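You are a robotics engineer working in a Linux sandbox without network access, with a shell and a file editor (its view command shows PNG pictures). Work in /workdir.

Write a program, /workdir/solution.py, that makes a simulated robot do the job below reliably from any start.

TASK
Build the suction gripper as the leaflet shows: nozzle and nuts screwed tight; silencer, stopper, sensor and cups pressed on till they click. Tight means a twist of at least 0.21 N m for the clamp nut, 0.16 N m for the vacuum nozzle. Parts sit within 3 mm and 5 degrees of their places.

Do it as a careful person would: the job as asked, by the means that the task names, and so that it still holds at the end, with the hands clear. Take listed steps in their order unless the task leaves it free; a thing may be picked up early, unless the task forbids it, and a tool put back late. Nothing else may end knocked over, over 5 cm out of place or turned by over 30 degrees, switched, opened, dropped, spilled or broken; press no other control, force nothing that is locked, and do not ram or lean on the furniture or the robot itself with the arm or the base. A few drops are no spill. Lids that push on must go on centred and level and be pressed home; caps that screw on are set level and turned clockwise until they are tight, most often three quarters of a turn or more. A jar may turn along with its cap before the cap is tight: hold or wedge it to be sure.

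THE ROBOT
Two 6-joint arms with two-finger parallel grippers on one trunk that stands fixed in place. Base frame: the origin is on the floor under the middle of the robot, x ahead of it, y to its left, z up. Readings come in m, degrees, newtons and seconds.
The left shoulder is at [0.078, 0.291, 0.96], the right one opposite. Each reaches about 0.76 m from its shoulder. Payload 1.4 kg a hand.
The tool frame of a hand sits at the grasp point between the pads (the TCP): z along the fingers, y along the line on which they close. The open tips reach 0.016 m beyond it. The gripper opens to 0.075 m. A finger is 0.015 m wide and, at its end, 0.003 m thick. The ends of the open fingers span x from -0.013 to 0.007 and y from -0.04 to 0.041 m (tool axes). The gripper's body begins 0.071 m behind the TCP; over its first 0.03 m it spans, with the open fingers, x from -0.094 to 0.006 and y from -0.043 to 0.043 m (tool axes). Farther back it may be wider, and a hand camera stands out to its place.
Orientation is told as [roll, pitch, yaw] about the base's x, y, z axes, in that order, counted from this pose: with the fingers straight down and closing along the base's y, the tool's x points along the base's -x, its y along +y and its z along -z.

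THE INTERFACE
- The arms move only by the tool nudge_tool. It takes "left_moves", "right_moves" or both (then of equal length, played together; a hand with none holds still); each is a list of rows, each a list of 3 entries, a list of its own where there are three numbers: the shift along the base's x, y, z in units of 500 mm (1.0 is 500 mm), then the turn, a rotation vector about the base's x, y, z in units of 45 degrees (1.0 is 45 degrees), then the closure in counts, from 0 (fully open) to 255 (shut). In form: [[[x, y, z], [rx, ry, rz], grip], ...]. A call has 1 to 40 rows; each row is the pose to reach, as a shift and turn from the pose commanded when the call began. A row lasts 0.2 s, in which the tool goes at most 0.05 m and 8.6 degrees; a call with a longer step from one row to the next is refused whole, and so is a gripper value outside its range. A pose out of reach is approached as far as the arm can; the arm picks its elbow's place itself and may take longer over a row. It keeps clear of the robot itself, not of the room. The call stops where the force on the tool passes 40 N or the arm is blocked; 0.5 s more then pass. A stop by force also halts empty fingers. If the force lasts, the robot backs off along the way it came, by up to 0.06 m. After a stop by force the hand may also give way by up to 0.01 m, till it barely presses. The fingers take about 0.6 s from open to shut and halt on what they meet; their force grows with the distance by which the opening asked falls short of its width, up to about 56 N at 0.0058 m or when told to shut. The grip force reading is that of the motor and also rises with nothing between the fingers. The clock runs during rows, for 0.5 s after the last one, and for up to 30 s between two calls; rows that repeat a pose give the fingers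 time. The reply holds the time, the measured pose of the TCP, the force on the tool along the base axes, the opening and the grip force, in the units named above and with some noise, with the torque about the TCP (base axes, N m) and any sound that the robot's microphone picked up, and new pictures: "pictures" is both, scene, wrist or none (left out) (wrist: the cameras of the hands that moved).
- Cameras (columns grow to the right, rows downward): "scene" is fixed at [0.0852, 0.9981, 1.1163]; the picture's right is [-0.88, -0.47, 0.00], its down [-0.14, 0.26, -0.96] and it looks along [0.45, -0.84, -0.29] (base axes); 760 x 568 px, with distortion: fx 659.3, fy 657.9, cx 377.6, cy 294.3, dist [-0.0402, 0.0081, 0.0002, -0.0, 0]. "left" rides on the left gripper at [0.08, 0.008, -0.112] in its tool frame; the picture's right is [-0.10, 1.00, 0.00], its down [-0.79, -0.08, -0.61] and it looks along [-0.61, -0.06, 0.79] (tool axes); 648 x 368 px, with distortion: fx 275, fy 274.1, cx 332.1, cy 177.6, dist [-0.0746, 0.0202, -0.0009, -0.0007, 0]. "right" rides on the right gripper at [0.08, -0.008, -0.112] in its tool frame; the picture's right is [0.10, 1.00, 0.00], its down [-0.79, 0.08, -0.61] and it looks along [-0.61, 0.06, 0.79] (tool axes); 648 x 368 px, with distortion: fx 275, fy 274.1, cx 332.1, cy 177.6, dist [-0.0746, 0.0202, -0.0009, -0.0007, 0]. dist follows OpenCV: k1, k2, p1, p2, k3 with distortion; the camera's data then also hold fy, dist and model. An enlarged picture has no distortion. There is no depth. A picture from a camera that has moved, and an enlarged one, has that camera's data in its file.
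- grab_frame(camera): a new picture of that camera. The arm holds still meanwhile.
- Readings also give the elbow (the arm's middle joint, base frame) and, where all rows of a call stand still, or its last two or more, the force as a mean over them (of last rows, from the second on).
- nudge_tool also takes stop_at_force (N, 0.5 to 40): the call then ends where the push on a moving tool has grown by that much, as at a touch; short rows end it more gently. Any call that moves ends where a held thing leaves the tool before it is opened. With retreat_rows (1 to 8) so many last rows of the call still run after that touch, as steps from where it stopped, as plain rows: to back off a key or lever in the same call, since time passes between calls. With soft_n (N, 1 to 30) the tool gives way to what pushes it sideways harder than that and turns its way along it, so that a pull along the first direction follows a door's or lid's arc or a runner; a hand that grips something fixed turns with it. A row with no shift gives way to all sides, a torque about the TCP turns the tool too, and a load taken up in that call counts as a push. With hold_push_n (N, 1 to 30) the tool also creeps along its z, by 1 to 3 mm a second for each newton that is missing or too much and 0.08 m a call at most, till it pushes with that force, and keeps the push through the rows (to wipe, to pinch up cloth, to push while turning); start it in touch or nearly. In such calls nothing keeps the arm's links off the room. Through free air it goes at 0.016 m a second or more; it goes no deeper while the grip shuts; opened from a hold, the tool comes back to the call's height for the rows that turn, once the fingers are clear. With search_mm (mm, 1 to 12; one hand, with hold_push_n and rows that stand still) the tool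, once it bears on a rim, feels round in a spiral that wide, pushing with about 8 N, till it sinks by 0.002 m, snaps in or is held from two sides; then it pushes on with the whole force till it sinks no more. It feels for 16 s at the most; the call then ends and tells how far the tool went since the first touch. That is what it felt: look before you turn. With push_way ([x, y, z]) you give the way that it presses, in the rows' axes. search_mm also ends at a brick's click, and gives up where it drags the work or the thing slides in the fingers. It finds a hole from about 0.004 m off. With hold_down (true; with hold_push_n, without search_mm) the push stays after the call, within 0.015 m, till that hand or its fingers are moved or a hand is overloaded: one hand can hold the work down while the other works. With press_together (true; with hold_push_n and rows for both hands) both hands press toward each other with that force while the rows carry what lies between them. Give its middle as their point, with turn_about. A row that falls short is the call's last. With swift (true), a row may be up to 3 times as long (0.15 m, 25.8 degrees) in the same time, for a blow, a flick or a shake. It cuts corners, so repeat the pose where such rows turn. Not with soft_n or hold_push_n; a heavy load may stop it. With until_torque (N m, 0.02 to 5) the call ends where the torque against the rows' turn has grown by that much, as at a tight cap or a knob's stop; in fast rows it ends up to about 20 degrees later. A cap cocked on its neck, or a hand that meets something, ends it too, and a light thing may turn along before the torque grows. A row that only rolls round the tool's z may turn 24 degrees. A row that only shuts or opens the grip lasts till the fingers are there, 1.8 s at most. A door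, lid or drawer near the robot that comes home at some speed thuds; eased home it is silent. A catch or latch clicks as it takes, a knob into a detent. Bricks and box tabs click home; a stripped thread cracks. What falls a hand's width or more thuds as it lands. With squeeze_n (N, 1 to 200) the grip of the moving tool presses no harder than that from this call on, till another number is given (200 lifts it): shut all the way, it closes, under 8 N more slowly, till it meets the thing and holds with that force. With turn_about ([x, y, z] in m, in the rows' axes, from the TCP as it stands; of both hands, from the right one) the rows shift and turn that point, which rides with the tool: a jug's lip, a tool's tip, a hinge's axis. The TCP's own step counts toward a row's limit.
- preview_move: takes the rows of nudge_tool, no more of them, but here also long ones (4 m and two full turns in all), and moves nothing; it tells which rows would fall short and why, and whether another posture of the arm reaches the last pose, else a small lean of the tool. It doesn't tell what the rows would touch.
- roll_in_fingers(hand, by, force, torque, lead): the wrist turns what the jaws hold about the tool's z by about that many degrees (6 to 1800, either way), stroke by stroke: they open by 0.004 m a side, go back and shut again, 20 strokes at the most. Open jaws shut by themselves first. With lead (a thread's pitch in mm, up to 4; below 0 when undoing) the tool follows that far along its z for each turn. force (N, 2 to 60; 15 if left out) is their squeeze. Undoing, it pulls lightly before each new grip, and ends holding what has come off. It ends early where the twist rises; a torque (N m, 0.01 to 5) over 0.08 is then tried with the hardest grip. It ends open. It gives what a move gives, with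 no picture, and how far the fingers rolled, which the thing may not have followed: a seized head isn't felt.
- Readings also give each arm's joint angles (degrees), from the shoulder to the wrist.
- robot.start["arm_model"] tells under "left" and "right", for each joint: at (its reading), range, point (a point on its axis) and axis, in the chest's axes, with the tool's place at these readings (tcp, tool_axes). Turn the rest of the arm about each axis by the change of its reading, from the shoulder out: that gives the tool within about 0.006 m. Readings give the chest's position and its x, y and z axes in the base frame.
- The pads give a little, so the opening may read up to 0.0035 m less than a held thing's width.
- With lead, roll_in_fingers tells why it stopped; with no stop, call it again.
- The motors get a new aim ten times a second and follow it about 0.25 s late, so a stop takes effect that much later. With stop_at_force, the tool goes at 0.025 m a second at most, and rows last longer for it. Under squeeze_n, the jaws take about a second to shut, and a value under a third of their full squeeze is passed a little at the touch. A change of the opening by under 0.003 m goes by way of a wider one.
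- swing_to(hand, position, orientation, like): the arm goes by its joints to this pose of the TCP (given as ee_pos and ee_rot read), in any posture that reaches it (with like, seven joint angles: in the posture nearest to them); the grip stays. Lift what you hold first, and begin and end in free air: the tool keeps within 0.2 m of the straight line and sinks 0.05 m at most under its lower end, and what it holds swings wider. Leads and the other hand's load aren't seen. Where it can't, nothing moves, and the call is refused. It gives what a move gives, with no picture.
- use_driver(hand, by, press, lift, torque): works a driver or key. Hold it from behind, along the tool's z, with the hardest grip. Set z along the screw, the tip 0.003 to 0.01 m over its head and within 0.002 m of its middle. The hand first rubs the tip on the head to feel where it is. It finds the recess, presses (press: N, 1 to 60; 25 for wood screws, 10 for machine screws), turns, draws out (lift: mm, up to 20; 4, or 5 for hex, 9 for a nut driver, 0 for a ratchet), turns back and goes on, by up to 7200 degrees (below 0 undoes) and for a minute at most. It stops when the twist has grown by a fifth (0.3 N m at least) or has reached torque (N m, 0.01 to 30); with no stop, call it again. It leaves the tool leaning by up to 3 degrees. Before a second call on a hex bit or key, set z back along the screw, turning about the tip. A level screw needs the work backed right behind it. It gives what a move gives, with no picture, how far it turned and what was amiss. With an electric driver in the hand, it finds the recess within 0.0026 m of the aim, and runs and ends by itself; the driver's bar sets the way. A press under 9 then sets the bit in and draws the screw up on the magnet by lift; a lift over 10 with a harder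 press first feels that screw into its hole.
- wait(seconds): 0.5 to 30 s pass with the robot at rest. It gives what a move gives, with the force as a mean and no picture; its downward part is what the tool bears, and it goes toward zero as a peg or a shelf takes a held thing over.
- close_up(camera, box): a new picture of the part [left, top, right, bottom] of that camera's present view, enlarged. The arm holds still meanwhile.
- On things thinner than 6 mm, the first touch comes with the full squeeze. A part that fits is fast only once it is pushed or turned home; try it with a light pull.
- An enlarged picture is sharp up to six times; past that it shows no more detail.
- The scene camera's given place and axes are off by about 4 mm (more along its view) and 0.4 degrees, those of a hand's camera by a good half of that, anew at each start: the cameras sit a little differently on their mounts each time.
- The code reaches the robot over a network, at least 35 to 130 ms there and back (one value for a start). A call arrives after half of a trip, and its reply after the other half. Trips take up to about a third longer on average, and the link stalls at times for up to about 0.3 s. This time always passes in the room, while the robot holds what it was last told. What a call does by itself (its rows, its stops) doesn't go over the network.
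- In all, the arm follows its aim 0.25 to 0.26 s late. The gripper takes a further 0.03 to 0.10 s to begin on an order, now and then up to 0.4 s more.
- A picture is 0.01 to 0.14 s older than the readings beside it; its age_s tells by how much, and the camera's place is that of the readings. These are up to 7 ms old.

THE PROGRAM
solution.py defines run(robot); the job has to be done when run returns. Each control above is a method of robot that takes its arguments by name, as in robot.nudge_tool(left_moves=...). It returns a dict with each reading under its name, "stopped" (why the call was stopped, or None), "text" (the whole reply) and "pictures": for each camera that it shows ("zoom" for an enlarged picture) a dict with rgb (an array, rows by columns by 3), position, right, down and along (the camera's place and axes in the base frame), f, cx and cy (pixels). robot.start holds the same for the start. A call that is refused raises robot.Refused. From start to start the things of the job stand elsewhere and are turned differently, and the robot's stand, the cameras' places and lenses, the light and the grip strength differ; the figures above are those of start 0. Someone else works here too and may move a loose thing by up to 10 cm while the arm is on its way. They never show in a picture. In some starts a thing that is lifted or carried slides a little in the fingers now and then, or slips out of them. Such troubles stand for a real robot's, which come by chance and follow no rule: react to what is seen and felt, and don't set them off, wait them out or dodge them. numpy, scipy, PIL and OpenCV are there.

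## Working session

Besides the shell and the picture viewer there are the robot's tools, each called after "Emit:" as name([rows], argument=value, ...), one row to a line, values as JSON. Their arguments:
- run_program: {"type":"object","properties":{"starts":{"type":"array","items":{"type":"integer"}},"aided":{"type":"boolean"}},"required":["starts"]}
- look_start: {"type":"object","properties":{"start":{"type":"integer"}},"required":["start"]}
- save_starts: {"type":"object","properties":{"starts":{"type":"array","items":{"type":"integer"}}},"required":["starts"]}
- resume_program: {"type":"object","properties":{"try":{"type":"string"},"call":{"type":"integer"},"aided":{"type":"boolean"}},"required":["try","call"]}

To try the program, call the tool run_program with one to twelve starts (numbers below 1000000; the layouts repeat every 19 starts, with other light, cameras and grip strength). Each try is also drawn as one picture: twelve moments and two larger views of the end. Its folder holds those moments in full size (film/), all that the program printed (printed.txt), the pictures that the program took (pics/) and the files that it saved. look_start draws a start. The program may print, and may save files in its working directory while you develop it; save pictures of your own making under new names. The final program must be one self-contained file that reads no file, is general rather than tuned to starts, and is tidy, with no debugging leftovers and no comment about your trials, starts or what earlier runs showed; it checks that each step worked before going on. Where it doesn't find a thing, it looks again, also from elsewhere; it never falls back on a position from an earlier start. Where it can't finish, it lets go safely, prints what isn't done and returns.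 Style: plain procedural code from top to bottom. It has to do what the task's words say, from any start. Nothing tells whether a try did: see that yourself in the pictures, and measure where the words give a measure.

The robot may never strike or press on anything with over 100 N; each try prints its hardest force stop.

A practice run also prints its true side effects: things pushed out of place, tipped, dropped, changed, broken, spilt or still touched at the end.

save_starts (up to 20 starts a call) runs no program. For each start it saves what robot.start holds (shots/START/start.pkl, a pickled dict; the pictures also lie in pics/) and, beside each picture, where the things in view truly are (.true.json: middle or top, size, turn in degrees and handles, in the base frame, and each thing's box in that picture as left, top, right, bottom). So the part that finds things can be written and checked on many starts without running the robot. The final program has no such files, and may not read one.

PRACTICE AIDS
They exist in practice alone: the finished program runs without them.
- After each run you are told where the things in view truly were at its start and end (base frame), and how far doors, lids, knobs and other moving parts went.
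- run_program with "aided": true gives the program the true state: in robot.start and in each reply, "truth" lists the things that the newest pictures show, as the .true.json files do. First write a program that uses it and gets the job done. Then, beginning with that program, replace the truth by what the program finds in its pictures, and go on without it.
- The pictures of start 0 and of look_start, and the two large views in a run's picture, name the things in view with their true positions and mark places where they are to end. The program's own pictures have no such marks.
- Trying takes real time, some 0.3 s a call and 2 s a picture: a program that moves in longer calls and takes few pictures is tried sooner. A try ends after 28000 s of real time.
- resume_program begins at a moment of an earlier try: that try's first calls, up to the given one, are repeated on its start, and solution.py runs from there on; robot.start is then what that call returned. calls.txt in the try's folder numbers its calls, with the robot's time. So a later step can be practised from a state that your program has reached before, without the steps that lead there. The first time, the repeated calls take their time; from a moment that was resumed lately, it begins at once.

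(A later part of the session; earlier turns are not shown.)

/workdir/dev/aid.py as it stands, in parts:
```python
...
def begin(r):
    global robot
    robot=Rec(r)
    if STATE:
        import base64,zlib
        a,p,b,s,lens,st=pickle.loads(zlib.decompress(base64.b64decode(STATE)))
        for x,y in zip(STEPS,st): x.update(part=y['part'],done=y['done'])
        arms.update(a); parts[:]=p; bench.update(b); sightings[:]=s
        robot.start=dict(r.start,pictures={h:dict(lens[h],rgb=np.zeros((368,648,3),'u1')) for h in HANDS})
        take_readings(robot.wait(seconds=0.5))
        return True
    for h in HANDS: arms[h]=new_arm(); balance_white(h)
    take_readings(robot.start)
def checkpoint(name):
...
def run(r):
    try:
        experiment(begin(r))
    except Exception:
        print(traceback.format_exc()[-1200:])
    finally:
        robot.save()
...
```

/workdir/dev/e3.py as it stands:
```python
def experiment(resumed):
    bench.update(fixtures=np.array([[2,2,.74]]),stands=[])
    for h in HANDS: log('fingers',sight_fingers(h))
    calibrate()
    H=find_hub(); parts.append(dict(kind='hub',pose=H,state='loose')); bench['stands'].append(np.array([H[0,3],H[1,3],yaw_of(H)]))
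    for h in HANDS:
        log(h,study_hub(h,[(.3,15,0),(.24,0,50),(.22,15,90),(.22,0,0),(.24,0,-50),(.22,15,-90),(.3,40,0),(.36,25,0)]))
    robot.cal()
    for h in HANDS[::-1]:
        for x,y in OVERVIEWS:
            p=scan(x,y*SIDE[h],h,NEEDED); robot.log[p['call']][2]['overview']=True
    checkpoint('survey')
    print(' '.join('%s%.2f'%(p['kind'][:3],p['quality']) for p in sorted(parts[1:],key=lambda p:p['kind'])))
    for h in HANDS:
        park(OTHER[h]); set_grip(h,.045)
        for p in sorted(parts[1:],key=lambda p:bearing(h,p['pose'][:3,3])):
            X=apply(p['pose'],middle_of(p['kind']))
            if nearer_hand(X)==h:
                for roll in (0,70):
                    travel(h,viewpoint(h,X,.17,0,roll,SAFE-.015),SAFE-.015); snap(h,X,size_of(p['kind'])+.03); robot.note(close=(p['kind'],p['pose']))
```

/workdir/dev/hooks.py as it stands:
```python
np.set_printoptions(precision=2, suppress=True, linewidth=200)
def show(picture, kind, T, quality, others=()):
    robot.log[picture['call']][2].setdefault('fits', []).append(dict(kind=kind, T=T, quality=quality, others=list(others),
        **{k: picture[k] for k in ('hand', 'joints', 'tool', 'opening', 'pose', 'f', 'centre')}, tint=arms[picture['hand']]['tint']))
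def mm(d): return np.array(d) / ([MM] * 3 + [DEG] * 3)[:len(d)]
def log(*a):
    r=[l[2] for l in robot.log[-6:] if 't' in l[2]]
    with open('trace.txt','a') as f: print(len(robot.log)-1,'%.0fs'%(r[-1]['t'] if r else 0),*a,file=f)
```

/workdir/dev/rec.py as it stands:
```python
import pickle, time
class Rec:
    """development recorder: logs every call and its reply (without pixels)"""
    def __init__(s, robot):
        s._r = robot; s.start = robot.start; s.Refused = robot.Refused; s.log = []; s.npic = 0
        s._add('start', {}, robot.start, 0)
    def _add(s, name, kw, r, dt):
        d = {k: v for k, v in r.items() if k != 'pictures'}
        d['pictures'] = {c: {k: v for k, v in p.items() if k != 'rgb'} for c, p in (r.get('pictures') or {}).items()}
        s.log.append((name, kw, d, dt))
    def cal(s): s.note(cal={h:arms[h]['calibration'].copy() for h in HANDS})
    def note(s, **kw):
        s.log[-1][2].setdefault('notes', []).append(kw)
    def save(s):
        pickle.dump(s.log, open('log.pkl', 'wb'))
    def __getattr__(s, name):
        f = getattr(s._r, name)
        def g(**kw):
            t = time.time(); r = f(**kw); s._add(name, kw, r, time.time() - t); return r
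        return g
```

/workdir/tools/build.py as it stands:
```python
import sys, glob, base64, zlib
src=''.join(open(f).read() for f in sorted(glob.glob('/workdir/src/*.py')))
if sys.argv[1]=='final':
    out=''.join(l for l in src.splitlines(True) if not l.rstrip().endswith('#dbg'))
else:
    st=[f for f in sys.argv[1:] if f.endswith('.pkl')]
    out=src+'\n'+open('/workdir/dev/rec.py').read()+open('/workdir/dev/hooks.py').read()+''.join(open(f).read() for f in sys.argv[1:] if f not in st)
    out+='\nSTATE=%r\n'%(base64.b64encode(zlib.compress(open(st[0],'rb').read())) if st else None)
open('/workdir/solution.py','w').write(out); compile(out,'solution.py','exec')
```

Emit:
run_program(starts=[11,13,17,4,14], aided=true)

```text
start 11: the program ran to its end; ended at 4 s after 4 calls; force stops 0; side effects: none; picture: runs/016_start11/film.png
truly, at the start (base frame, m): hub plate middle [0.612, 0.125, 0.759], turned -88.0 degrees; long arm middle [0.568, 0.275, 0.76], turned 7.0 degrees; long arm middle [0.524, 0.481, 0.76], turned 122.0 degrees; short arm middle [0.341, 0.498, 0.76], turned 61.0 degrees; short arm middle [0.368, 0.176, 0.76], turned 156.0 degrees; clamp nut middle [0.55, 0.392, 0.747], turned 96.0 degrees; suction cup middle [0.52, -0.188, 0.753], turned -57.0 degrees; clamp nut middle [0.461, 0.335, 0.747], turned 90.0 degrees; suction cup middle [0.536, -0.055, 0.753], turned -177.0 degrees; clamp nut middle [0.493, -0.257, 0.747], turned -92.0 degrees; suction cup middle [0.751, -0.293, 0.753], turned -98.0 degrees; clamp nut middle [0.357, -0.09, 0.747], turned -71.0 degrees; suction cup middle [0.528, -0.354, 0.753], turned -39.0 degrees; vacuum nozzle middle [0.645, -0.342, 0.757], turned -16.0 degrees; silencer middle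 [0.484, -0.053, 0.752], turned 152.0 degrees; sheet sensor middle [0.478, -0.113, 0.749], turned -89.0 degrees
truly, at the end (base frame, m): hub plate middle [0.612, 0.125, 0.759], turned -88.0 degrees; long arm middle [0.568, 0.275, 0.76], turned 7.0 degrees; long arm middle [0.524, 0.481, 0.76], turned 122.0 degrees; short arm middle [0.341, 0.498, 0.76], turned 61.0 degrees; short arm middle [0.368, 0.176, 0.76], turned 156.0 degrees; clamp nut middle [0.55, 0.392, 0.747], turned 96.0 degrees; suction cup middle [0.52, -0.188, 0.753], turned -57.0 degrees; clamp nut middle [0.461, 0.335, 0.747], turned 90.0 degrees; suction cup middle [0.536, -0.055, 0.753], turned -177.0 degrees; clamp nut middle [0.493, -0.257, 0.747], turned -92.0 degrees; suction cup middle [0.751, -0.293, 0.753], turned -98.0 degrees; clamp nut middle [0.357, -0.09, 0.747], turned -71.0 degrees; suction cup middle [0.528, -0.354, 0.753], turned -39.0 degrees; vacuum nozzle middle [0.645, -0.342, 0.757], turned -16.0 degrees; silencer middle [0.484, -0.053, 0.752], turned 152.0 degrees; sheet sensor middle [0.478, -0.113, 0.749], turned -89.0 degrees
Traceback (most recent call last):
  File "solution.py", line 1603, in run
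    experiment(begin(r))
    ~~~~~~~~~~^^^^^^^^^^
  File "solution.py", line 1627, in experiment
    H=find_hub(); parts.append(dict(kind='hub',pose=H,state='loose')); bench['stands'].append(np.array([H[0,3],H[1,3],yaw_of(H)]))
  File "solution.py", line 988, in find_hub
    picture = overview(x, y * SIDE[hand], hand)
  File "solution.py", line 979, in overview
    set_grip(hand, MM)
    ~~~~~~~~^^^^^^^^^^
  File "solution.py", line 497, in set_grip
    play(hand, [arms[hand]["command"]] * 2, squeeze_n=squeeze)
    ~~~~^^^^^^^^^^^^^^^^^^^^^^^^^^^^^^^^^^^^^^^^^^^^^^^^^^^^^^
  File "solution.py", line 387, in play
    step = difference(chain(hand, q)[0], chain(hand, aims[-1])[0])
                      ~~~~~^^^^^^^^^
  File "solution.py", line 279, in chain
    for point, axis, angle in zip(JOINT_POINTS, JOINT_AXES, q - JOINT_ZERO):
                                                            ~~^~~~~~~~~~~~
TypeError: unsupported operand type(s) for -: 'NoneType' and 'float'

start 13: the program ran to its end; ended at 5 s after 4 calls; force stops 0; side effects: none; picture: runs/016_start13/film.png
truly, at the start (base frame, m): hub plate middle [0.615, 0.083, 0.759], turned -99.0 degrees; long arm middle [0.737, 0.369, 0.76], turned -136.0 degrees; long arm middle [0.424, 0.212, 0.76], turned 0.0 degrees; short arm middle [0.61, 0.328, 0.76], turned -58.0 degrees; short arm middle [0.384, 0.044, 0.76], turned 70.0 degrees; clamp nut middle [0.48, 0.071, 0.747], turned 111.0 degrees; suction cup middle [0.417, -0.131, 0.753], turned 58.0 degrees; clamp nut middle [0.412, 0.304, 0.747], turned -126.0 degrees; suction cup middle [0.428, -0.428, 0.753], turned -179.0 degrees; clamp nut middle [0.455, 0.124, 0.747], turned 106.0 degrees; suction cup middle [0.476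, -0.347, 0.755], turned 175.0 degrees; clamp nut middle [0.545, -0.234, 0.747], turned 1.0 degrees; suction cup middle [0.383, -0.262, 0.753], turned 165.0 degrees; vacuum nozzle middle [0.803, -0.344, 0.757], turned 101.0 degrees; silencer middle [0.564, -0.372, 0.752], turned 79.0 degrees; sheet sensor middle [0.572, -0.172, 0.769], turned -76.0 degrees
truly, at the end (base frame, m): hub plate middle [0.615, 0.083, 0.759], turned -99.0 degrees; long arm middle [0.737, 0.369, 0.76], turned -136.0 degrees; long arm middle [0.424, 0.212, 0.76], turned 0.0 degrees; short arm middle [0.61, 0.328, 0.76], turned -58.0 degrees; short arm middle [0.384, 0.044, 0.76], turned 70.0 degrees; clamp nut middle [0.48, 0.071, 0.747], turned 111.0 degrees; suction cup middle [0.417, -0.131, 0.753], turned 58.0 degrees; clamp nut middle [0.412, 0.304, 0.747], turned -126.0 degrees; suction cup middle [0.428, -0.428, 0.753], turned -179.0 degrees; clamp nut middle [0.455, 0.124, 0.747], turned 106.0 degrees; suction cup middle [0.476, -0.347, 0.755], turned 175.0 degrees; clamp nut middle [0.545, -0.234, 0.747], turned 1.0 degrees; suction cup middle [0.383, -0.262, 0.753], turned 165.0 degrees; vacuum nozzle middle [0.803, -0.344, 0.757], turned 101.0 degrees; silencer middle [0.564, -0.372, 0.752], turned 79.0 degrees; sheet sensor middle [0.572, -0.172, 0.769], turned -76.0 degrees
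Traceback (most recent call last):
  File "solution.py", line 1603, in run
    experiment(begin(r))
    ~~~~~~~~~~^^^^^^^^^^
  File "solution.py", line 1627, in experiment
    H=find_hub(); parts.append(dict(kind='hub',pose=H,state='loose')); bench['stands'].append(np.array([H[0,3],H[1,3],yaw_of(H)]))
  File "solution.py", line 988, in find_hub
    picture = overview(x, y * SIDE[hand], hand)
  File "solution.py", line 979, in overview
    set_grip(hand, MM)
    ~~~~~~~~^^^^^^^^^^
  File "solution.py", line 497, in set_grip
    play(hand, [arms[hand]["command"]] * 2, squeeze_n=squeeze)
    ~~~~^^^^^^^^^^^^^^^^^^^^^^^^^^^^^^^^^^^^^^^^^^^^^^^^^^^^^^
  File "solution.py", line 387, in play
    step = difference(chain(hand, q)[0], chain(hand, aims[-1])[0])
                      ~~~~~^^^^^^^^^
  File "solution.py", line 279, in chain
    for point, axis, angle in zip(JOINT_POINTS, JOINT_AXES, q - JOINT_ZERO):
                                                            ~~^~~~~~~~~~~~
TypeError: unsupported operand type(s) for -: 'NoneType' and 'float'

start 17: the program ran to its end; ended at 5 s after 4 calls; force stops 0; side effects: none; picture: runs/016_start17/film.png
truly, at the start (base frame, m): hub plate middle [0.531, 0.03, 0.759], turned 90.0 degrees; long arm middle [0.69, 0.204, 0.76], turned -149.0 degrees; long arm middle [0.568, 0.34, 0.76], turned -156.0 degrees; short arm middle [0.383, 0.229, 0.76], turned -29.0 degrees; short arm middle [0.34, 0.336, 0.76], turned 99.0 degrees; clamp nut middle [0.513, 0.201, 0.747], turned -47.0 degrees; suction cup middle [0.406, -0.097, 0.753], turned -23.0 degrees; clamp nut middle [0.367, -0.015, 0.747], turned 114.0 degrees; suction cup middle [0.29, -0.251, 0.753], turned -95.0 degrees; clamp nut middle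 [0.305, 0.068, 0.747], turned 47.0 degrees; suction cup middle [0.291, -0.369, 0.753], turned -145.0 degrees; clamp nut middle [0.32, -0.089, 0.747], turned 101.0 degrees; suction cup middle [0.531, -0.251, 0.754], turned 99.0 degrees; vacuum nozzle middle [0.652, -0.214, 0.757], turned 89.0 degrees; silencer middle [0.571, -0.149, 0.752], turned 20.0 degrees; sheet sensor middle [0.478, -0.258, 0.769], turned 118.0 degrees
truly, at the end (base frame, m): hub plate middle [0.531, 0.03, 0.759], turned 90.0 degrees; long arm middle [0.69, 0.204, 0.76], turned -149.0 degrees; long arm middle [0.568, 0.34, 0.76], turned -156.0 degrees; short arm middle [0.383, 0.229, 0.76], turned -29.0 degrees; short arm middle [0.34, 0.336, 0.76], turned 99.0 degrees; clamp nut middle [0.513, 0.201, 0.747], turned -47.0 degrees; suction cup middle [0.406, -0.097, 0.753], turned -23.0 degrees; clamp nut middle [0.367, -0.015, 0.747], turned 114.0 degrees; suction cup middle [0.29, -0.251, 0.753], turned -95.0 degrees; clamp nut middle [0.305, 0.068, 0.747], turned 47.0 degrees; suction cup middle [0.291, -0.369, 0.753], turned -145.0 degrees; clamp nut middle [0.32, -0.089, 0.747], turned 101.0 degrees; suction cup middle [0.531, -0.251, 0.754], turned 99.0 degrees; vacuum nozzle middle [0.652, -0.214, 0.757], turned 89.0 degrees; silencer middle [0.571, -0.149, 0.752], turned 20.0 degrees; sheet sensor middle [0.478, -0.258, 0.769], turned 118.0 degrees
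Traceback (most recent call last):
  File "solution.py", line 1603, in run
    experiment(begin(r))
    ~~~~~~~~~~^^^^^^^^^^
  File "solution.py", line 1627, in experiment
    H=find_hub(); parts.append(dict(kind='hub',pose=H,state='loose')); bench['stands'].append(np.array([H[0,3],H[1,3],yaw_of(H)]))
  File "solution.py", line 988, in find_hub
    picture = overview(x, y * SIDE[hand], hand)
  File "solution.py", line 979, in overview
    set_grip(hand, MM)
    ~~~~~~~~^^^^^^^^^^
  File "solution.py", line 497, in set_grip
    play(hand, [arms[hand]["command"]] * 2, squeeze_n=squeeze)
    ~~~~^^^^^^^^^^^^^^^^^^^^^^^^^^^^^^^^^^^^^^^^^^^^^^^^^^^^^^
  File "solution.py", line 387, in play
    step = difference(chain(hand, q)[0], chain(hand, aims[-1])[0])
                      ~~~~~^^^^^^^^^
  File "solution.py", line 279, in chain
    for point, axis, angle in zip(JOINT_POINTS, JOINT_AXES, q - JOINT_ZERO):
                                                            ~~^~~~~~~~~~~~
TypeError: unsupported operand type(s) for -: 'NoneType' and 'float'

start 4: the program ran to its end; ended at 5 s after 4 calls; force stops 0; side effects: none; picture: runs/016_start4/film.png
truly, at the start (base frame, m): hub plate middle [0.567, 0.177, 0.759], turned 8.0 degrees; long arm middle [0.712, 0.494, 0.76], turned -166.0 degrees; long arm middle [0.489, 0.424, 0.76], turned 117.0 degrees; short arm middle [0.365, 0.349, 0.76], turned 82.0 degrees; short arm middle [0.348, 0.547, 0.76], turned 99.0 degrees; clamp nut middle [0.404, 0.44, 0.747], turned -133.0 degrees; suction cup middle [0.68, -0.136, 0.753], turned -15.0 degrees; clamp nut middle [0.649, 0.336, 0.747], turned 38.0 degrees; suction cup middle [0.447, 0.034, 0.753], turned -178.0 degrees; clamp nut middle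 [0.361, -0.227, 0.747], turned 42.0 degrees; suction cup middle [0.344, -0.156, 0.753], turned -19.0 degrees; clamp nut middle [0.353, 0.164, 0.747], turned 174.0 degrees; suction cup middle [0.7, -0.297, 0.753], turned 147.0 degrees; vacuum nozzle middle [0.689, -0.055, 0.757], turned -45.0 degrees; silencer middle [0.54, -0.271, 0.752], turned 131.0 degrees; sheet sensor middle [0.493, -0.227, 0.769], turned -145.0 degrees
truly, at the end (base frame, m): hub plate middle [0.567, 0.177, 0.759], turned 8.0 degrees; long arm middle [0.712, 0.494, 0.76], turned -166.0 degrees; long arm middle [0.489, 0.424, 0.76], turned 117.0 degrees; short arm middle [0.365, 0.349, 0.76], turned 82.0 degrees; short arm middle [0.348, 0.547, 0.76], turned 99.0 degrees; clamp nut middle [0.404, 0.44, 0.747], turned -133.0 degrees; suction cup middle [0.68, -0.136, 0.753], turned -15.0 degrees; clamp nut middle [0.649, 0.336, 0.747], turned 38.0 degrees; suction cup middle [0.447, 0.034, 0.753], turned -178.0 degrees; clamp nut middle [0.361, -0.227, 0.747], turned 42.0 degrees; suction cup middle [0.344, -0.156, 0.753], turned -19.0 degrees; clamp nut middle [0.353, 0.164, 0.747], turned 174.0 degrees; suction cup middle [0.7, -0.297, 0.753], turned 147.0 degrees; vacuum nozzle middle [0.689, -0.055, 0.757], turned -45.0 degrees; silencer middle [0.54, -0.271, 0.752], turned 131.0 degrees; sheet sensor middle [0.493, -0.227, 0.769], turned -145.0 degrees
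Traceback (most recent call last):
  File "solution.py", line 1603, in run
    experiment(begin(r))
    ~~~~~~~~~~^^^^^^^^^^
  File "solution.py", line 1627, in experiment
    H=find_hub(); parts.append(dict(kind='hub',pose=H,state='loose')); bench['stands'].append(np.array([H[0,3],H[1,3],yaw_of(H)]))
  File "solution.py", line 988, in find_hub
    picture = overview(x, y * SIDE[hand], hand)
  File "solution.py", line 979, in overview
    set_grip(hand, MM)
    ~~~~~~~~^^^^^^^^^^
  File "solution.py", line 497, in set_grip
    play(hand, [arms[hand]["command"]] * 2, squeeze_n=squeeze)
    ~~~~^^^^^^^^^^^^^^^^^^^^^^^^^^^^^^^^^^^^^^^^^^^^^^^^^^^^^^
  File "solution.py", line 387, in play
    step = difference(chain(hand, q)[0], chain(hand, aims[-1])[0])
                      ~~~~~^^^^^^^^^
  File "solution.py", line 279, in chain
    for point, axis, angle in zip(JOINT_POINTS, JOINT_AXES, q - JOINT_ZERO):
                                                            ~~^~~~~~~~~~~~
TypeError: unsupported operand type(s) for -: 'NoneType' and 'float'

start 14: the program ran to its end; ended at 5 s after 4 calls; force stops 0; side effects: none; picture: runs/016_start14/film.png
truly, at the start (base frame, m): hub plate middle [0.428, -0.058, 0.759], turned 89.0 degrees; long arm middle [0.55, 0.181, 0.76], turned 10.0 degrees; long arm middle [0.396, 0.12, 0.76], turned -3.0 degrees; short arm middle [0.513, 0.317, 0.76], turned 72.0 degrees; short arm middle [0.272, 0.048, 0.76], turned 7.0 degrees; clamp nut middle [0.531, 0.116, 0.747], turned 55.0 degrees; suction cup middle [0.588, -0.081, 0.753], turned -44.0 degrees; clamp nut middle [0.242, -0.301, 0.747], turned -50.0 degrees; suction cup middle [0.337, -0.451, 0.753], turned 84.0 degrees; clamp nut middle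 [0.418, -0.297, 0.747], turned -40.0 degrees; suction cup middle [0.239, -0.152, 0.753], turned 57.0 degrees; clamp nut middle [0.262, -0.089, 0.747], turned -145.0 degrees; suction cup middle [0.443, -0.396, 0.753], turned 92.0 degrees; vacuum nozzle middle [0.743, -0.316, 0.757], turned -7.0 degrees; silencer middle [0.304, -0.042, 0.752], turned 27.0 degrees; sheet sensor middle [0.551, -0.181, 0.769], turned 44.0 degrees
truly, at the end (base frame, m): hub plate middle [0.428, -0.058, 0.759], turned 89.0 degrees; long arm middle [0.55, 0.181, 0.76], turned 10.0 degrees; long arm middle [0.396, 0.12, 0.76], turned -3.0 degrees; short arm middle [0.513, 0.317, 0.76], turned 72.0 degrees; short arm middle [0.272, 0.048, 0.76], turned 7.0 degrees; clamp nut middle [0.531, 0.116, 0.747], turned 55.0 degrees; suction cup middle [0.588, -0.081, 0.753], turned -44.0 degrees; clamp nut middle [0.242, -0.301, 0.747], turned -50.0 degrees; suction cup middle [0.337, -0.451, 0.753], turned 84.0 degrees; clamp nut middle [0.418, -0.297, 0.747], turned -40.0 degrees; suction cup middle [0.239, -0.152, 0.753], turned 57.0 degrees; clamp nut middle [0.262, -0.089, 0.747], turned -145.0 degrees; suction cup middle [0.443, -0.396, 0.753], turned 92.0 degrees; vacuum nozzle middle [0.743, -0.316, 0.757], turned -7.0 degrees; silencer middle [0.304, -0.042, 0.752], turned 27.0 degrees; sheet sensor middle [0.551, -0.181, 0.769], turned 44.0 degrees
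Traceback (most recent call last):
  File "solution.py", line 1603, in run
    experiment(begin(r))
    ~~~~~~~~~~^^^^^^^^^^
  File "solution.py", line 1627, in experiment
    H=find_hub(); parts.append(dict(kind='hub',pose=H,state='loose')); bench['stands'].append(np.array([H[0,3],H[1,3],yaw_of(H)]))
  File "solution.py", line 988, in find_hub
    picture = overview(x, y * SIDE[hand], hand)
  File "solution.py", line 979, in overview
    set_grip(hand, MM)
    ~~~~~~~~^^^^^^^^^^
  File "solution.py", line 497, in set_grip
    play(hand, [arms[hand]["command"]] * 2, squeeze_n=squeeze)
    ~~~~^^^^^^^^^^^^^^^^^^^^^^^^^^^^^^^^^^^^^^^^^^^^^^^^^^^^^^
  File "solution.py", line 387, in play
    step = difference(chain(hand, q)[0], chain(hand, aims[-1])[0])
                      ~~~~~^^^^^^^^^
  File "solution.py", line 279, in chain
    for point, axis, angle in zip(JOINT_POINTS, JOINT_AXES, q - JOINT_ZERO):
                                                            ~~^~~~~~~~~~~~
TypeError: unsupported operand type(s) for -: 'NoneType' and 'float'
```

```bash
cd /workdir && sed -i 's/^    take_readings(robot.start)$/    take_readings(robot.start)\n    for h in HANDS: anchor(h,np.clip(arms[h]["joints"],LOWEST,HIGHEST))/' dev/aid.py && sed -i 's/print(traceback.format_exc()\[-1200:\])/log(traceback.format_exc()); print("CRASH",traceback.format_exc()[-100:])/' dev/aid.py && python3 tools/build.py dev/aid.py dev/e3.py
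```

```text
(no output)
```

Emit:
run_program(starts=[13], aided=true)

```text
start 13: the program ran to its end; ended at 435 s after 347 calls; force stops 0; side effects: none; picture: runs/017_start13/film.png
truly, at the start (base frame, m): hub plate middle [0.615, 0.083, 0.759], turned -99.0 degrees; long arm middle [0.737, 0.369, 0.76], turned -136.0 degrees; long arm middle [0.424, 0.212, 0.76], turned 0.0 degrees; short arm middle [0.61, 0.328, 0.76], turned -58.0 degrees; short arm middle [0.384, 0.044, 0.76], turned 70.0 degrees; clamp nut middle [0.48, 0.071, 0.747], turned 111.0 degrees; suction cup middle [0.417, -0.131, 0.753], turned 58.0 degrees; clamp nut middle [0.412, 0.304, 0.747], turned -126.0 degrees; suction cup middle [0.428, -0.428, 0.753], turned -179.0 degrees; clamp nut middle [0.455, 0.124, 0.747], turned 106.0 degrees; suction cup middle [0.476, -0.347, 0.755], turned 175.0 degrees; clamp nut middle [0.545, -0.234, 0.747], turned 1.0 degrees; suction cup middle [0.383, -0.262, 0.753], turned 165.0 degrees; vacuum nozzle middle [0.803, -0.344, 0.757], turned 101.0 degrees; silencer middle [0.564, -0.372, 0.752], turned 79.0 degrees; sheet sensor middle [0.572, -0.172, 0.769], turned -76.0 degrees
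truly, at the end (base frame, m): hub plate middle [0.615, 0.083, 0.759], turned -99.0 degrees; long arm middle [0.737, 0.369, 0.76], turned -136.0 degrees; long arm middle [0.424, 0.212, 0.76], turned 0.0 degrees; short arm middle [0.61, 0.328, 0.76], turned -58.0 degrees; short arm middle [0.384, 0.044, 0.76], turned 70.0 degrees; clamp nut middle [0.48, 0.071, 0.747], turned 111.0 degrees; suction cup middle [0.417, -0.131, 0.753], turned 58.0 degrees; clamp nut middle [0.412, 0.304, 0.747], turned -126.0 degrees; suction cup middle [0.428, -0.428, 0.753], turned -179.0 degrees; clamp nut middle [0.455, 0.124, 0.747], turned 106.0 degrees; suction cup middle [0.476, -0.347, 0.755], turned 175.0 degrees; clamp nut middle [0.545, -0.234, 0.747], turned 1.0 degrees; suction cup middle [0.383, -0.262, 0.753], turned 165.0 degrees; vacuum nozzle middle [0.803, -0.344, 0.757], turned 101.0 degrees; silencer middle [0.564, -0.372, 0.752], turned 79.0 degrees; sheet sensor middle [0.572, -0.172, 0.769], turned -76.0 degrees
cup0.94 cup0.95 cup0.79 cup0.78 lon0.77 lon0.60 lon0.65 noz0.85 nut0.78 nut0.77 nut0.77 nut0.84 nut0.55 nut0.57 nut0.61 nut0.60 sen0.65 sho0.77 sho0.85 sil0.92 sto0.87
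```

```bash
cd /workdir && wc -l src/* dev/* tools/* && ls runs
```

```text
    89 src/10_geometry.py
   152 src/20_models.py
   116 src/30_arms.py
   151 src/40_motion.py
   112 src/45_travel.py
   224 src/50_vision.py
    89 src/60_calibration.py
   111 src/70_survey.py
   186 src/80_handling.py
   306 src/90_assembly.py
    58 dev/aid.py
    17 dev/base0.py
    88 dev/base1.py
    14 dev/e1.py
    17 dev/e2.py
    20 dev/e3.py
     8 dev/hooks.py
    20 dev/rec.py
    61 dev/vis0.py
     9 tools/build.py
    30 tools/env.py
    10 tools/env0.py
    14 tools/fits.py
    28 tools/kin0.py
    17 tools/logs.py
    15 tools/mont.py
    22 tools/plot.py
    29 tools/shapefit.py
     7 tools/truth.py
  2020 total
002_start0
003_start0
004_start0
005_start2
005_start8
006_start2
007_start3
008_start3
009_start3
009_start6
010_start3
011_start3
011_start6
012_start3
013_start3
014_start3
015_start3
016_start11
016_start13
016_start14
016_start17
016_start4
017_start13
```

```bash
cd /workdir && cat src/10_geometry.py src/20_models.py src/30_arms.py
```

```text
import cv2
import numpy as np
from scipy.spatial import cKDTree
from scipy.spatial.transform import Rotation

cv2.setNumThreads(1)
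MM = 0.001
DEG = np.pi / 180
BENCH = 0.74
UP = np.array([0.0, 0.0, 1.0])
HANDS = ("left", "right")
SIDE = {"left": 1, "right": -1}
OTHER = {"left": "right", "right": "left"}


# ---------------------------------------------------------------- poses (4 x 4 matrices)

def turn(vector):
    return cv2.Rodrigues(np.array(vector, float))[0]


def turn_vector(R):
    return Rotation.from_matrix(R).as_rotvec()


def pose(position, R=np.eye(3)):
    T = np.eye(4)
    T[:3, :3], T[:3, 3] = R, position
    return T


def flat_pose(x, y, z=BENCH, yaw=0.0):
    return pose([x, y, z], turn(UP * yaw))


def flat_poses(places, yaws):
    """Poses on the bench for every pairing of a place (x, y) with a yaw."""
    poses = np.tile([flat_pose(0, 0, BENCH, yaw) for yaw in yaws], (len(places), 1, 1))
    poses[:, :2, 3] = np.repeat(places, len(yaws), axis=0)
    return poses


def lattice(xs, ys):
    return np.stack(np.meshgrid(xs, ys, indexing="ij"), -1).reshape(-1, 2)


def inverse(T):
    return pose(-T[:3, :3].T @ T[:3, 3], T[:3, :3].T)


def apply(T, points):
    return np.asarray(points) @ T[:3, :3].T + T[:3, 3]


def apply_each(poses, points):
    return points @ poses[:, :3, :3].transpose(0, 2, 1) + poses[:, None, :3, 3]


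def shifted(T, shift):
    return pose(T[:3, 3] + shift, T[:3, :3])


def nudged(T, twist):
    return pose(T[:3, 3] + twist[:3], turn(twist[3:]) @ T[:3, :3])


def difference(A, B):
    """The shift and turn (base axes) that take pose B to pose A."""
    return np.r_[A[:3, 3] - B[:3, 3], turn_vector(A[:3, :3] @ B[:3, :3].T)]


def norm(v):
    return np.linalg.norm(v, axis=-1)


def unit(v):
    return v / (norm(v)[..., None] + 1e-12)


def yaw_of(T):
    return np.arctan2(T[1, 0], T[0, 0])


def angle_between(a, b):
    return np.arccos(np.clip(a @ b, -1, 1))


def wrapped(angle):
    return (angle + np.pi) % (2 * np.pi) - np.pi


# ---------------------------------------------------------------- the parts' shapes (mm)

def solid(colour, profile, at=(0, 0), half=(0, 0), yaw=0.0, creases=()):
    """A profile of (radius, height) swept round a point, line or rectangle; creases are its rings that show as lines."""
    profile = np.array(profile, float) * MM
    hx, hy = np.array(half) * MM
    corners = np.array([[hx, hy], [-hx, hy], [-hx, -hy], [hx, -hy], [hx, hy]])
    steps = int(np.clip(profile[:, 0].max() / MM * 1.3, 4, 18))
    core, out = [], []
    for k in range(4):
        for a in (k + (np.arange(steps) + 0.5) / steps) * np.pi / 2:
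            core.append(corners[k])
            out.append([np.cos(a), np.sin(a)])
        n = int(norm(corners[k + 1] - corners[k]) / (2 * MM))
        for s in (np.arange(n) + 0.5) / max(n, 1):
            core.append(corners[k] + s * (corners[k + 1] - corners[k]))
            out.append([np.cos((k + 1) * np.pi / 2), np.sin((k + 1) * np.pi / 2)])
    pad = ((0, 0), (0, 1))
    return dict(colour=colour, profile=profile, half=np.array([hx, hy]), creases=creases,
                frame=flat_pose(at[0] * MM, at[1] * MM, 0, yaw), core=np.pad(core, pad), out=np.pad(out, pad))


def ring(colour, radius, height, at=(0, 0)):
    """A circle on a flat face: a hole's mouth or the edge of a painted mark."""
    return solid(colour, [(radius, height)], at, creases=(0,))


PLATE, ARM_THICK, PIN_STEP = 12.0, 14.0, 17.0
RING_Y = 37.0
STUDS = [(-58, 34, 145), (-58, -34, -145), (58, 34, 35), (58, -34, -35)]
POST = {"long": 94.5, "short": 64.5}


def hub_shape():
    shape = [solid("white", [(0.1, 0), (0.1, PLATE)], half=(67.45, 53.45)),
             solid("steel", [(5, PLATE), (5, 21.5), (3.7, 22.8)]),
             ring("red", 14.5, PLATE, (0, RING_Y)), ring("white", 10.4, PLATE, (0, RING_Y)),
             ring("yellow", 14.5, PLATE, (0, -RING_Y)), ring("white", 10.4, PLATE, (0, -RING_Y))]
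    for (x, y, yaw), leg in zip(STUDS, (52, 52, 36, 36)):
        way = np.array([np.cos(yaw * DEG), np.sin(yaw * DEG)])
        shape += [solid("white", [(14.55, 0), (14.55, PLATE)], (x, y) + way * leg / 2, (leg / 2, 0), yaw * DEG),
                  solid("steel", [(4, PLATE), (4, 36.8), (2.7, 38.1)], (x, y)),
                  solid("steel", [(3, PLATE), (3, 18.9), (1.7, 20.2)], (x, y) + way * PIN_STEP)]
    return shape


def arm_shape(colour, post):
    return [solid(colour, [(12.75, 0), (12.75, ARM_THICK)], (post / 2, 0), (post / 2, 0)),
            ring("any", 4.7, ARM_THICK), ring("any", 3.6, ARM_THICK, (PIN_STEP, 0)),
            solid("brass", [(7.4, ARM_THICK), (7.4, 29), (6.4, 30), (4, 30), (4, 38.8), (2.7, 40.1)], (post, 0))]


SHAPES = {
    "hub": hub_shape(),
    "long": arm_shape("blue", POST["long"]),
    "short": arm_shape("green", POST["short"]),
    "nut": [solid("black", [(8, 0), (8, 5), (13.7, 5), (13.7, 14.9)]), ring("any", 4.55, 14.9)],
    "nozzle": [solid("steel", [(11, 0), (11, 5), (13.6, 5), (13.6, 16.6), (11, 16.6), (11, 24.8), (10, 25.8), (4, 25.8),
                               (4, 32.8), (2.8, 34)], creases=(3, 6, 9))],
    "silencer": [solid("brass", [(9.4, 0), (9.4, 8.5), (9, 9), (8, 22.9), (6.5, 25.1)], creases=(4,))],
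    "stopper": [solid("red", [(4, 0), (5, 1), (5, 10), (9, 10), (9, 22.6), (7.5, 24.1)], creases=(5,))],
    "sensor": [solid("steel", [(6, 0), (7, 1), (7, 10), (9.45, 10), (9.45, 46)]),
               solid("yellow", [(9, 46), (9, 57), (8, 58)], creases=(0, 2))],
    "cup": [solid("orange", [(9, 0), (9, 11), (16, 13.5), (16, 15.4), (11, 19), (20, 25), (20, 26)], creases=(6,))],
}


def inside(part, points, margin):
    """Which points (in the solid's own frame) lie more than the margin deep in it."""
    r, z = part["profile"].T
    gap = np.abs(points[..., :2]) - part["half"]
    away = norm(np.maximum(gap, 0)) + np.minimum(gap.max(-1), 0)
    height = points[..., 2]
    return (height > z[0] + margin) & (height < z[-1] - margin) & (away < np.interp(height, z, r) - margin)


def hidden(points, eye, things):
    """Which points the things, a list of (kind, pose), hide from the eye."""
    out = np.zeros(len(points), bool)
    for kind, T in things:
        for part in SHAPES[kind]:
            r, z = part["profile"].T
            if len(z) < 2:
                continue
            back = inverse(T @ part["frame"])
            start = apply(back, points)
            way = unit(apply(back, eye) - start) + 1e-9
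            size = part["half"] + r.max()
            a, b = (np.r_[-size, z[0]] - start) / way, (np.r_[size, z[-1]] - start) / way
            near, far = np.maximum(np.minimum(a, b).max(1), 0), np.maximum(a, b).min(1)
            hit = np.flatnonzero((far > near) & ~out)
            along = near[hit, None] + (far - near)[hit, None] * np.linspace(0.02, 0.98, 25)
            out[hit] = inside(part, start[hit, None] + way[hit, None] * along[..., None], 0.12 * MM).any(1)
    return out


def outline(kind, eye):
    """Points on the edges that a part shows to an eye (both in the part's frame): place, tangent, outward way, colour."""
    rows, colours = [], []
    for part in SHAPES[kind]:
        profile, core, out = part["profile"], part["core"], part["out"]
        seen_from = apply(inverse(part["frame"]), eye)
        rings = core + profile[:, :1, None] * out + profile[:, 1:, None] * UP
        slopes = np.vstack([[1, 0], unit(np.diff(profile, axis=0)), [-1, 0]])
        normals = slopes[:, 1:, None] * out - slopes[:, :1, None] * UP
        found = []
        for i, points in enumerate(rings):
            sight = unit(seen_from - points)
            below, above = (sight * normals[i]).sum(1), (sight * normals[i + 1]).sum(1)
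            convex = slopes[i, 0] * slopes[i + 1, 1] - slopes[i, 1] * slopes[i + 1, 0] > 0
            rim = (below * above < 0) & convex
            keep = rim | ((above > 0.1) & (i in part["creases"]))
            outward = np.where(rim[:, None], normals[i] + normals[i + 1], out if i == len(rings) - 1 else -UP)
            found.append(np.stack([points, np.cross(UP, out), outward], 1)[keep])
            length = norm(profile[min(i + 1, len(profile) - 1)] - profile[i])
            if length > 2 * MM and profile[i, 0] > MM:
                for j in np.flatnonzero(above * np.roll(above, 1) < 0):
                    w = above[j] / (above[j] - above[j - 1])
                    low, high, normal = ((1 - w) * v[j] + w * v[j - 1] for v in (points, rings[i + 1], normals[i + 1]))
                    n = int(length / (1.2 * MM))
                    found.append(np.array([[low + (high - low) * (k + 0.5) / n, unit(high - low), normal] for k in range(n)]))
        found = np.concatenate(found) @ part["frame"][:3, :3].T
        found[:, 0] += part["frame"][:3, 3]
        if part["half"].any():
            for neighbour in SHAPES[kind]:
                if neighbour is not part and neighbour["half"].any():
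                    found = found[~inside(neighbour, apply(inverse(neighbour["frame"]), found[:, 0]), -MM)]
        rows.append(found)
        colours += [part["colour"]] * len(found)
    return np.concatenate(rows), np.array(colours)


def surface(kind, step):
    """Points spread over a part, about a step apart."""
    points = []
    for part in SHAPES[kind]:
        profile = part["profile"]
        if len(profile) > 1:
            profile = np.vstack([[0, profile[0, 1]], profile, [0, profile[-1, 1]]])
            along = np.r_[0, np.cumsum(norm(np.diff(profile, axis=0)))]
            r, z = (np.interp(np.r_[along, np.arange(0, along[-1], step)], along, v)[:, None, None] for v in profile.T)
            hx, hy = part["half"]
            lid = [[x, y, profile[-1, 1]] for x in np.arange(-hx, hx + 1e-9, step) for y in np.arange(-hy, hy + 1e-9, step)]
            points.append(apply(part["frame"], np.vstack([(part["core"] + r * part["out"] + z * UP).reshape(-1, 3), lid])))
    points = np.vstack(points)
    return points[np.unique(np.floor(points / step), axis=0, return_index=True)[1]]


FINE = {kind: surface(kind, 2 * MM) for kind in SHAPES}
COARSE = {kind: surface(kind, 7 * MM) for kind in SHAPES}


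# ---------------------------------------------------------------- the arms' geometry
# Joints, in radians: base, shoulder, elbow, wrist pitch, wrist tilt, roll.

DOWN = np.diag([-1.0, 1.0, -1.0])
BASE = {hand: np.array([0.06, 0.3 * SIDE[hand], 0.0]) for hand in HANDS}
JOINT_POINTS = np.array([[0, 0, 0.96], [0.02, 0, 0.96], [0.02, 0, 1.224], [0.265, 0, 1.284], [0.265, 0, 1.21], [0.265, 0, 1.175]])
JOINT_AXES = np.array([[0, 0, 1.0], [0, 1, 0], [0, 1, 0], [0, 1, 0], [1, 0, 0], [0, 0, 1]])
JOINT_ZERO = np.array([0, 0, 90, 90, 0, 0]) * DEG
TCP_AT_ZERO = np.array([0.221, 0, 1.0437])
PAD = np.array([0, 0, 9 * MM])
LOWEST = np.array([-100, -40, 24, -80, -70, -113]) * DEG
HIGHEST = np.array([100, 112, 165, 80, 70, 113]) * DEG
STIFFNESS = np.array([80, 80, 80, 10, 10, 10.0])
LAG = np.array([0.35, 0.3, 0.3, 0.55, 0.6, 0.58]) * DEG
LAG_PER_BURDEN = np.array([[0, 0.09, 0.06, 0.33, 0, 0], [0, 0.12, 0.115, 0.37, 0, 0]]) * DEG

# Calibration: joint offsets, flex of three joints under gravity, the camera's seat, and its depth scale.
CALIBRATION_SPREAD = np.r_[np.array([1, 2, 2, 3, 3, 4, 0.12, 0.15, 0.7]) * DEG, [4 * MM] * 3, [0.4 * DEG] * 3, 0.006]

robot = None
arms = {}
parts = []
bench = {}
sightings = []
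sounds = []


def new_arm():
    return dict(command=None, joints=None, opening=0.075, grip=0, load=None, adrift=True, parked=False,
                calibration=np.zeros(len(CALIBRATION_SPREAD)), tint=np.zeros(3), friction=np.ones((2, 6)))


def chain(hand, q):
    """The tool's pose and each joint's point and axis."""
    R, t, points, axes = np.eye(3), BASE[hand], [], []
    for point, axis, angle in zip(JOINT_POINTS, JOINT_AXES, q - JOINT_ZERO):
        points.append(R @ point + t)
        axes.append(R @ axis)
        step = turn(axis * angle)
        t, R = t + R @ (point - step @ point), R @ step
    return pose(R @ TCP_AT_ZERO + t, R @ DOWN), np.array(points), np.array(axes)


def burden(q):
    """The torque (N m) that gravity puts on each joint."""
    wrist = 0.1 + 1.5 * np.sin(q[..., 1] + q[..., 2] + q[..., 3])
    elbow = wrist + 5.1 * np.sin(q[..., 1] + q[..., 2] - 13.8 * DEG)
    none = 0 * wrist
    return np.stack([none, elbow + 8.4 * np.sin(q[..., 1]), elbow, wrist, none, none], -1)


def bend(q, calibration):
    """How far the links truly stand from what the motors read."""
    flex = np.r_[0, calibration[6:9] + np.array([0.06, 0.03, 0.5]) * DEG, 0, 0]
    return calibration[:6] + (burden(q) - [0, 9, 5, 0.4, 0, 0]) * flex


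def tool_pose(hand, q=None):
    q = arms[hand]["joints"] if q is None else q
    return chain(hand, q + bend(q, arms[hand]["calibration"]))[0]


def jacobian(hand, q, point):
    _, points, axes = chain(hand, q + bend(q, arms[hand]["calibration"]))
    return np.vstack([np.cross(axes, point - points).T, axes.T])


def camera_seat(hand, calibration):
    s = SIDE[hand]
    axes = np.array([[-0.0978 * s, 0.9952, 0], [-0.7872, -0.0774 * s, -0.6118], [-0.6089, -0.0598 * s, 0.791]]).T
    return nudged(pose([0.08, 0.008 * s, -0.112], Rotation.from_matrix(axes).as_matrix()), calibration[9:15])


def solve(hand, T):
    """Motor angles for one or many true tool poses, and how far they stay within the joints' range."""
    wrist = T[..., :3, 3] - 0.044 * T[..., :3, 0] - 0.1663 * T[..., :3, 2] - BASE[hand]
    base = np.arctan2(wrist[..., 1], wrist[..., 0])
    R = T[..., :3, :3] @ DOWN
    c, s = np.cos(base)[..., None], np.sin(base)[..., None]
    ahead, aside = c * R[..., 0, :] + s * R[..., 1, :], c * R[..., 1, :] - s * R[..., 0, :]
    pitch = np.arctan2(ahead[..., 2], R[..., 2, 2])
    out = norm(wrist[..., :2]) + 0.074 * np.sin(pitch) - 0.02
    rise = wrist[..., 2] + 0.074 * np.cos(pitch) - 0.96
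    upper, fore = 0.264, np.hypot(0.245, 0.06)
    fold = np.arccos(np.clip((out ** 2 + rise ** 2 - upper ** 2 - fore ** 2) / (2 * upper * fore), -1, 1))
    shoulder = np.arctan2(out, rise) - np.arctan2(fore * np.sin(fold), upper + fore * np.cos(fold))
    elbow = fold + np.arctan2(0.06, 0.245)
    true = np.stack([base, shoulder, elbow, pitch - shoulder - elbow + np.pi, -np.arcsin(np.clip(aside[..., 2], -1, 1)),
                     np.arctan2(aside[..., 0], aside[..., 1])], -1)
    q = true
    for _ in range(3):
        q = true - bend(q, arms[hand]["calibration"])
    return q, np.minimum(q - LOWEST, HIGHEST - q).min(-1)


def bearing(hand, point):
    return np.arctan2(point[..., 1] - BASE[hand][1], point[..., 0] - BASE[hand][0])


def stretch(hand, point):
    return norm(point[..., :2] - BASE[hand][:2])


def nearer_hand(point):
    return "left" if point[1] > 0 else "right"


def hand_axes(yaw, lean):
    """Fingers down and closing level, heading along yaw, with the tips swung forward by lean."""
    return turn(UP * yaw) @ turn([0, -lean, 0]) @ DOWN


def finger_point(x, thick, z, side, opening):
    return np.array([x * MM, side * (opening / 2 + thick * MM), z * MM])
```

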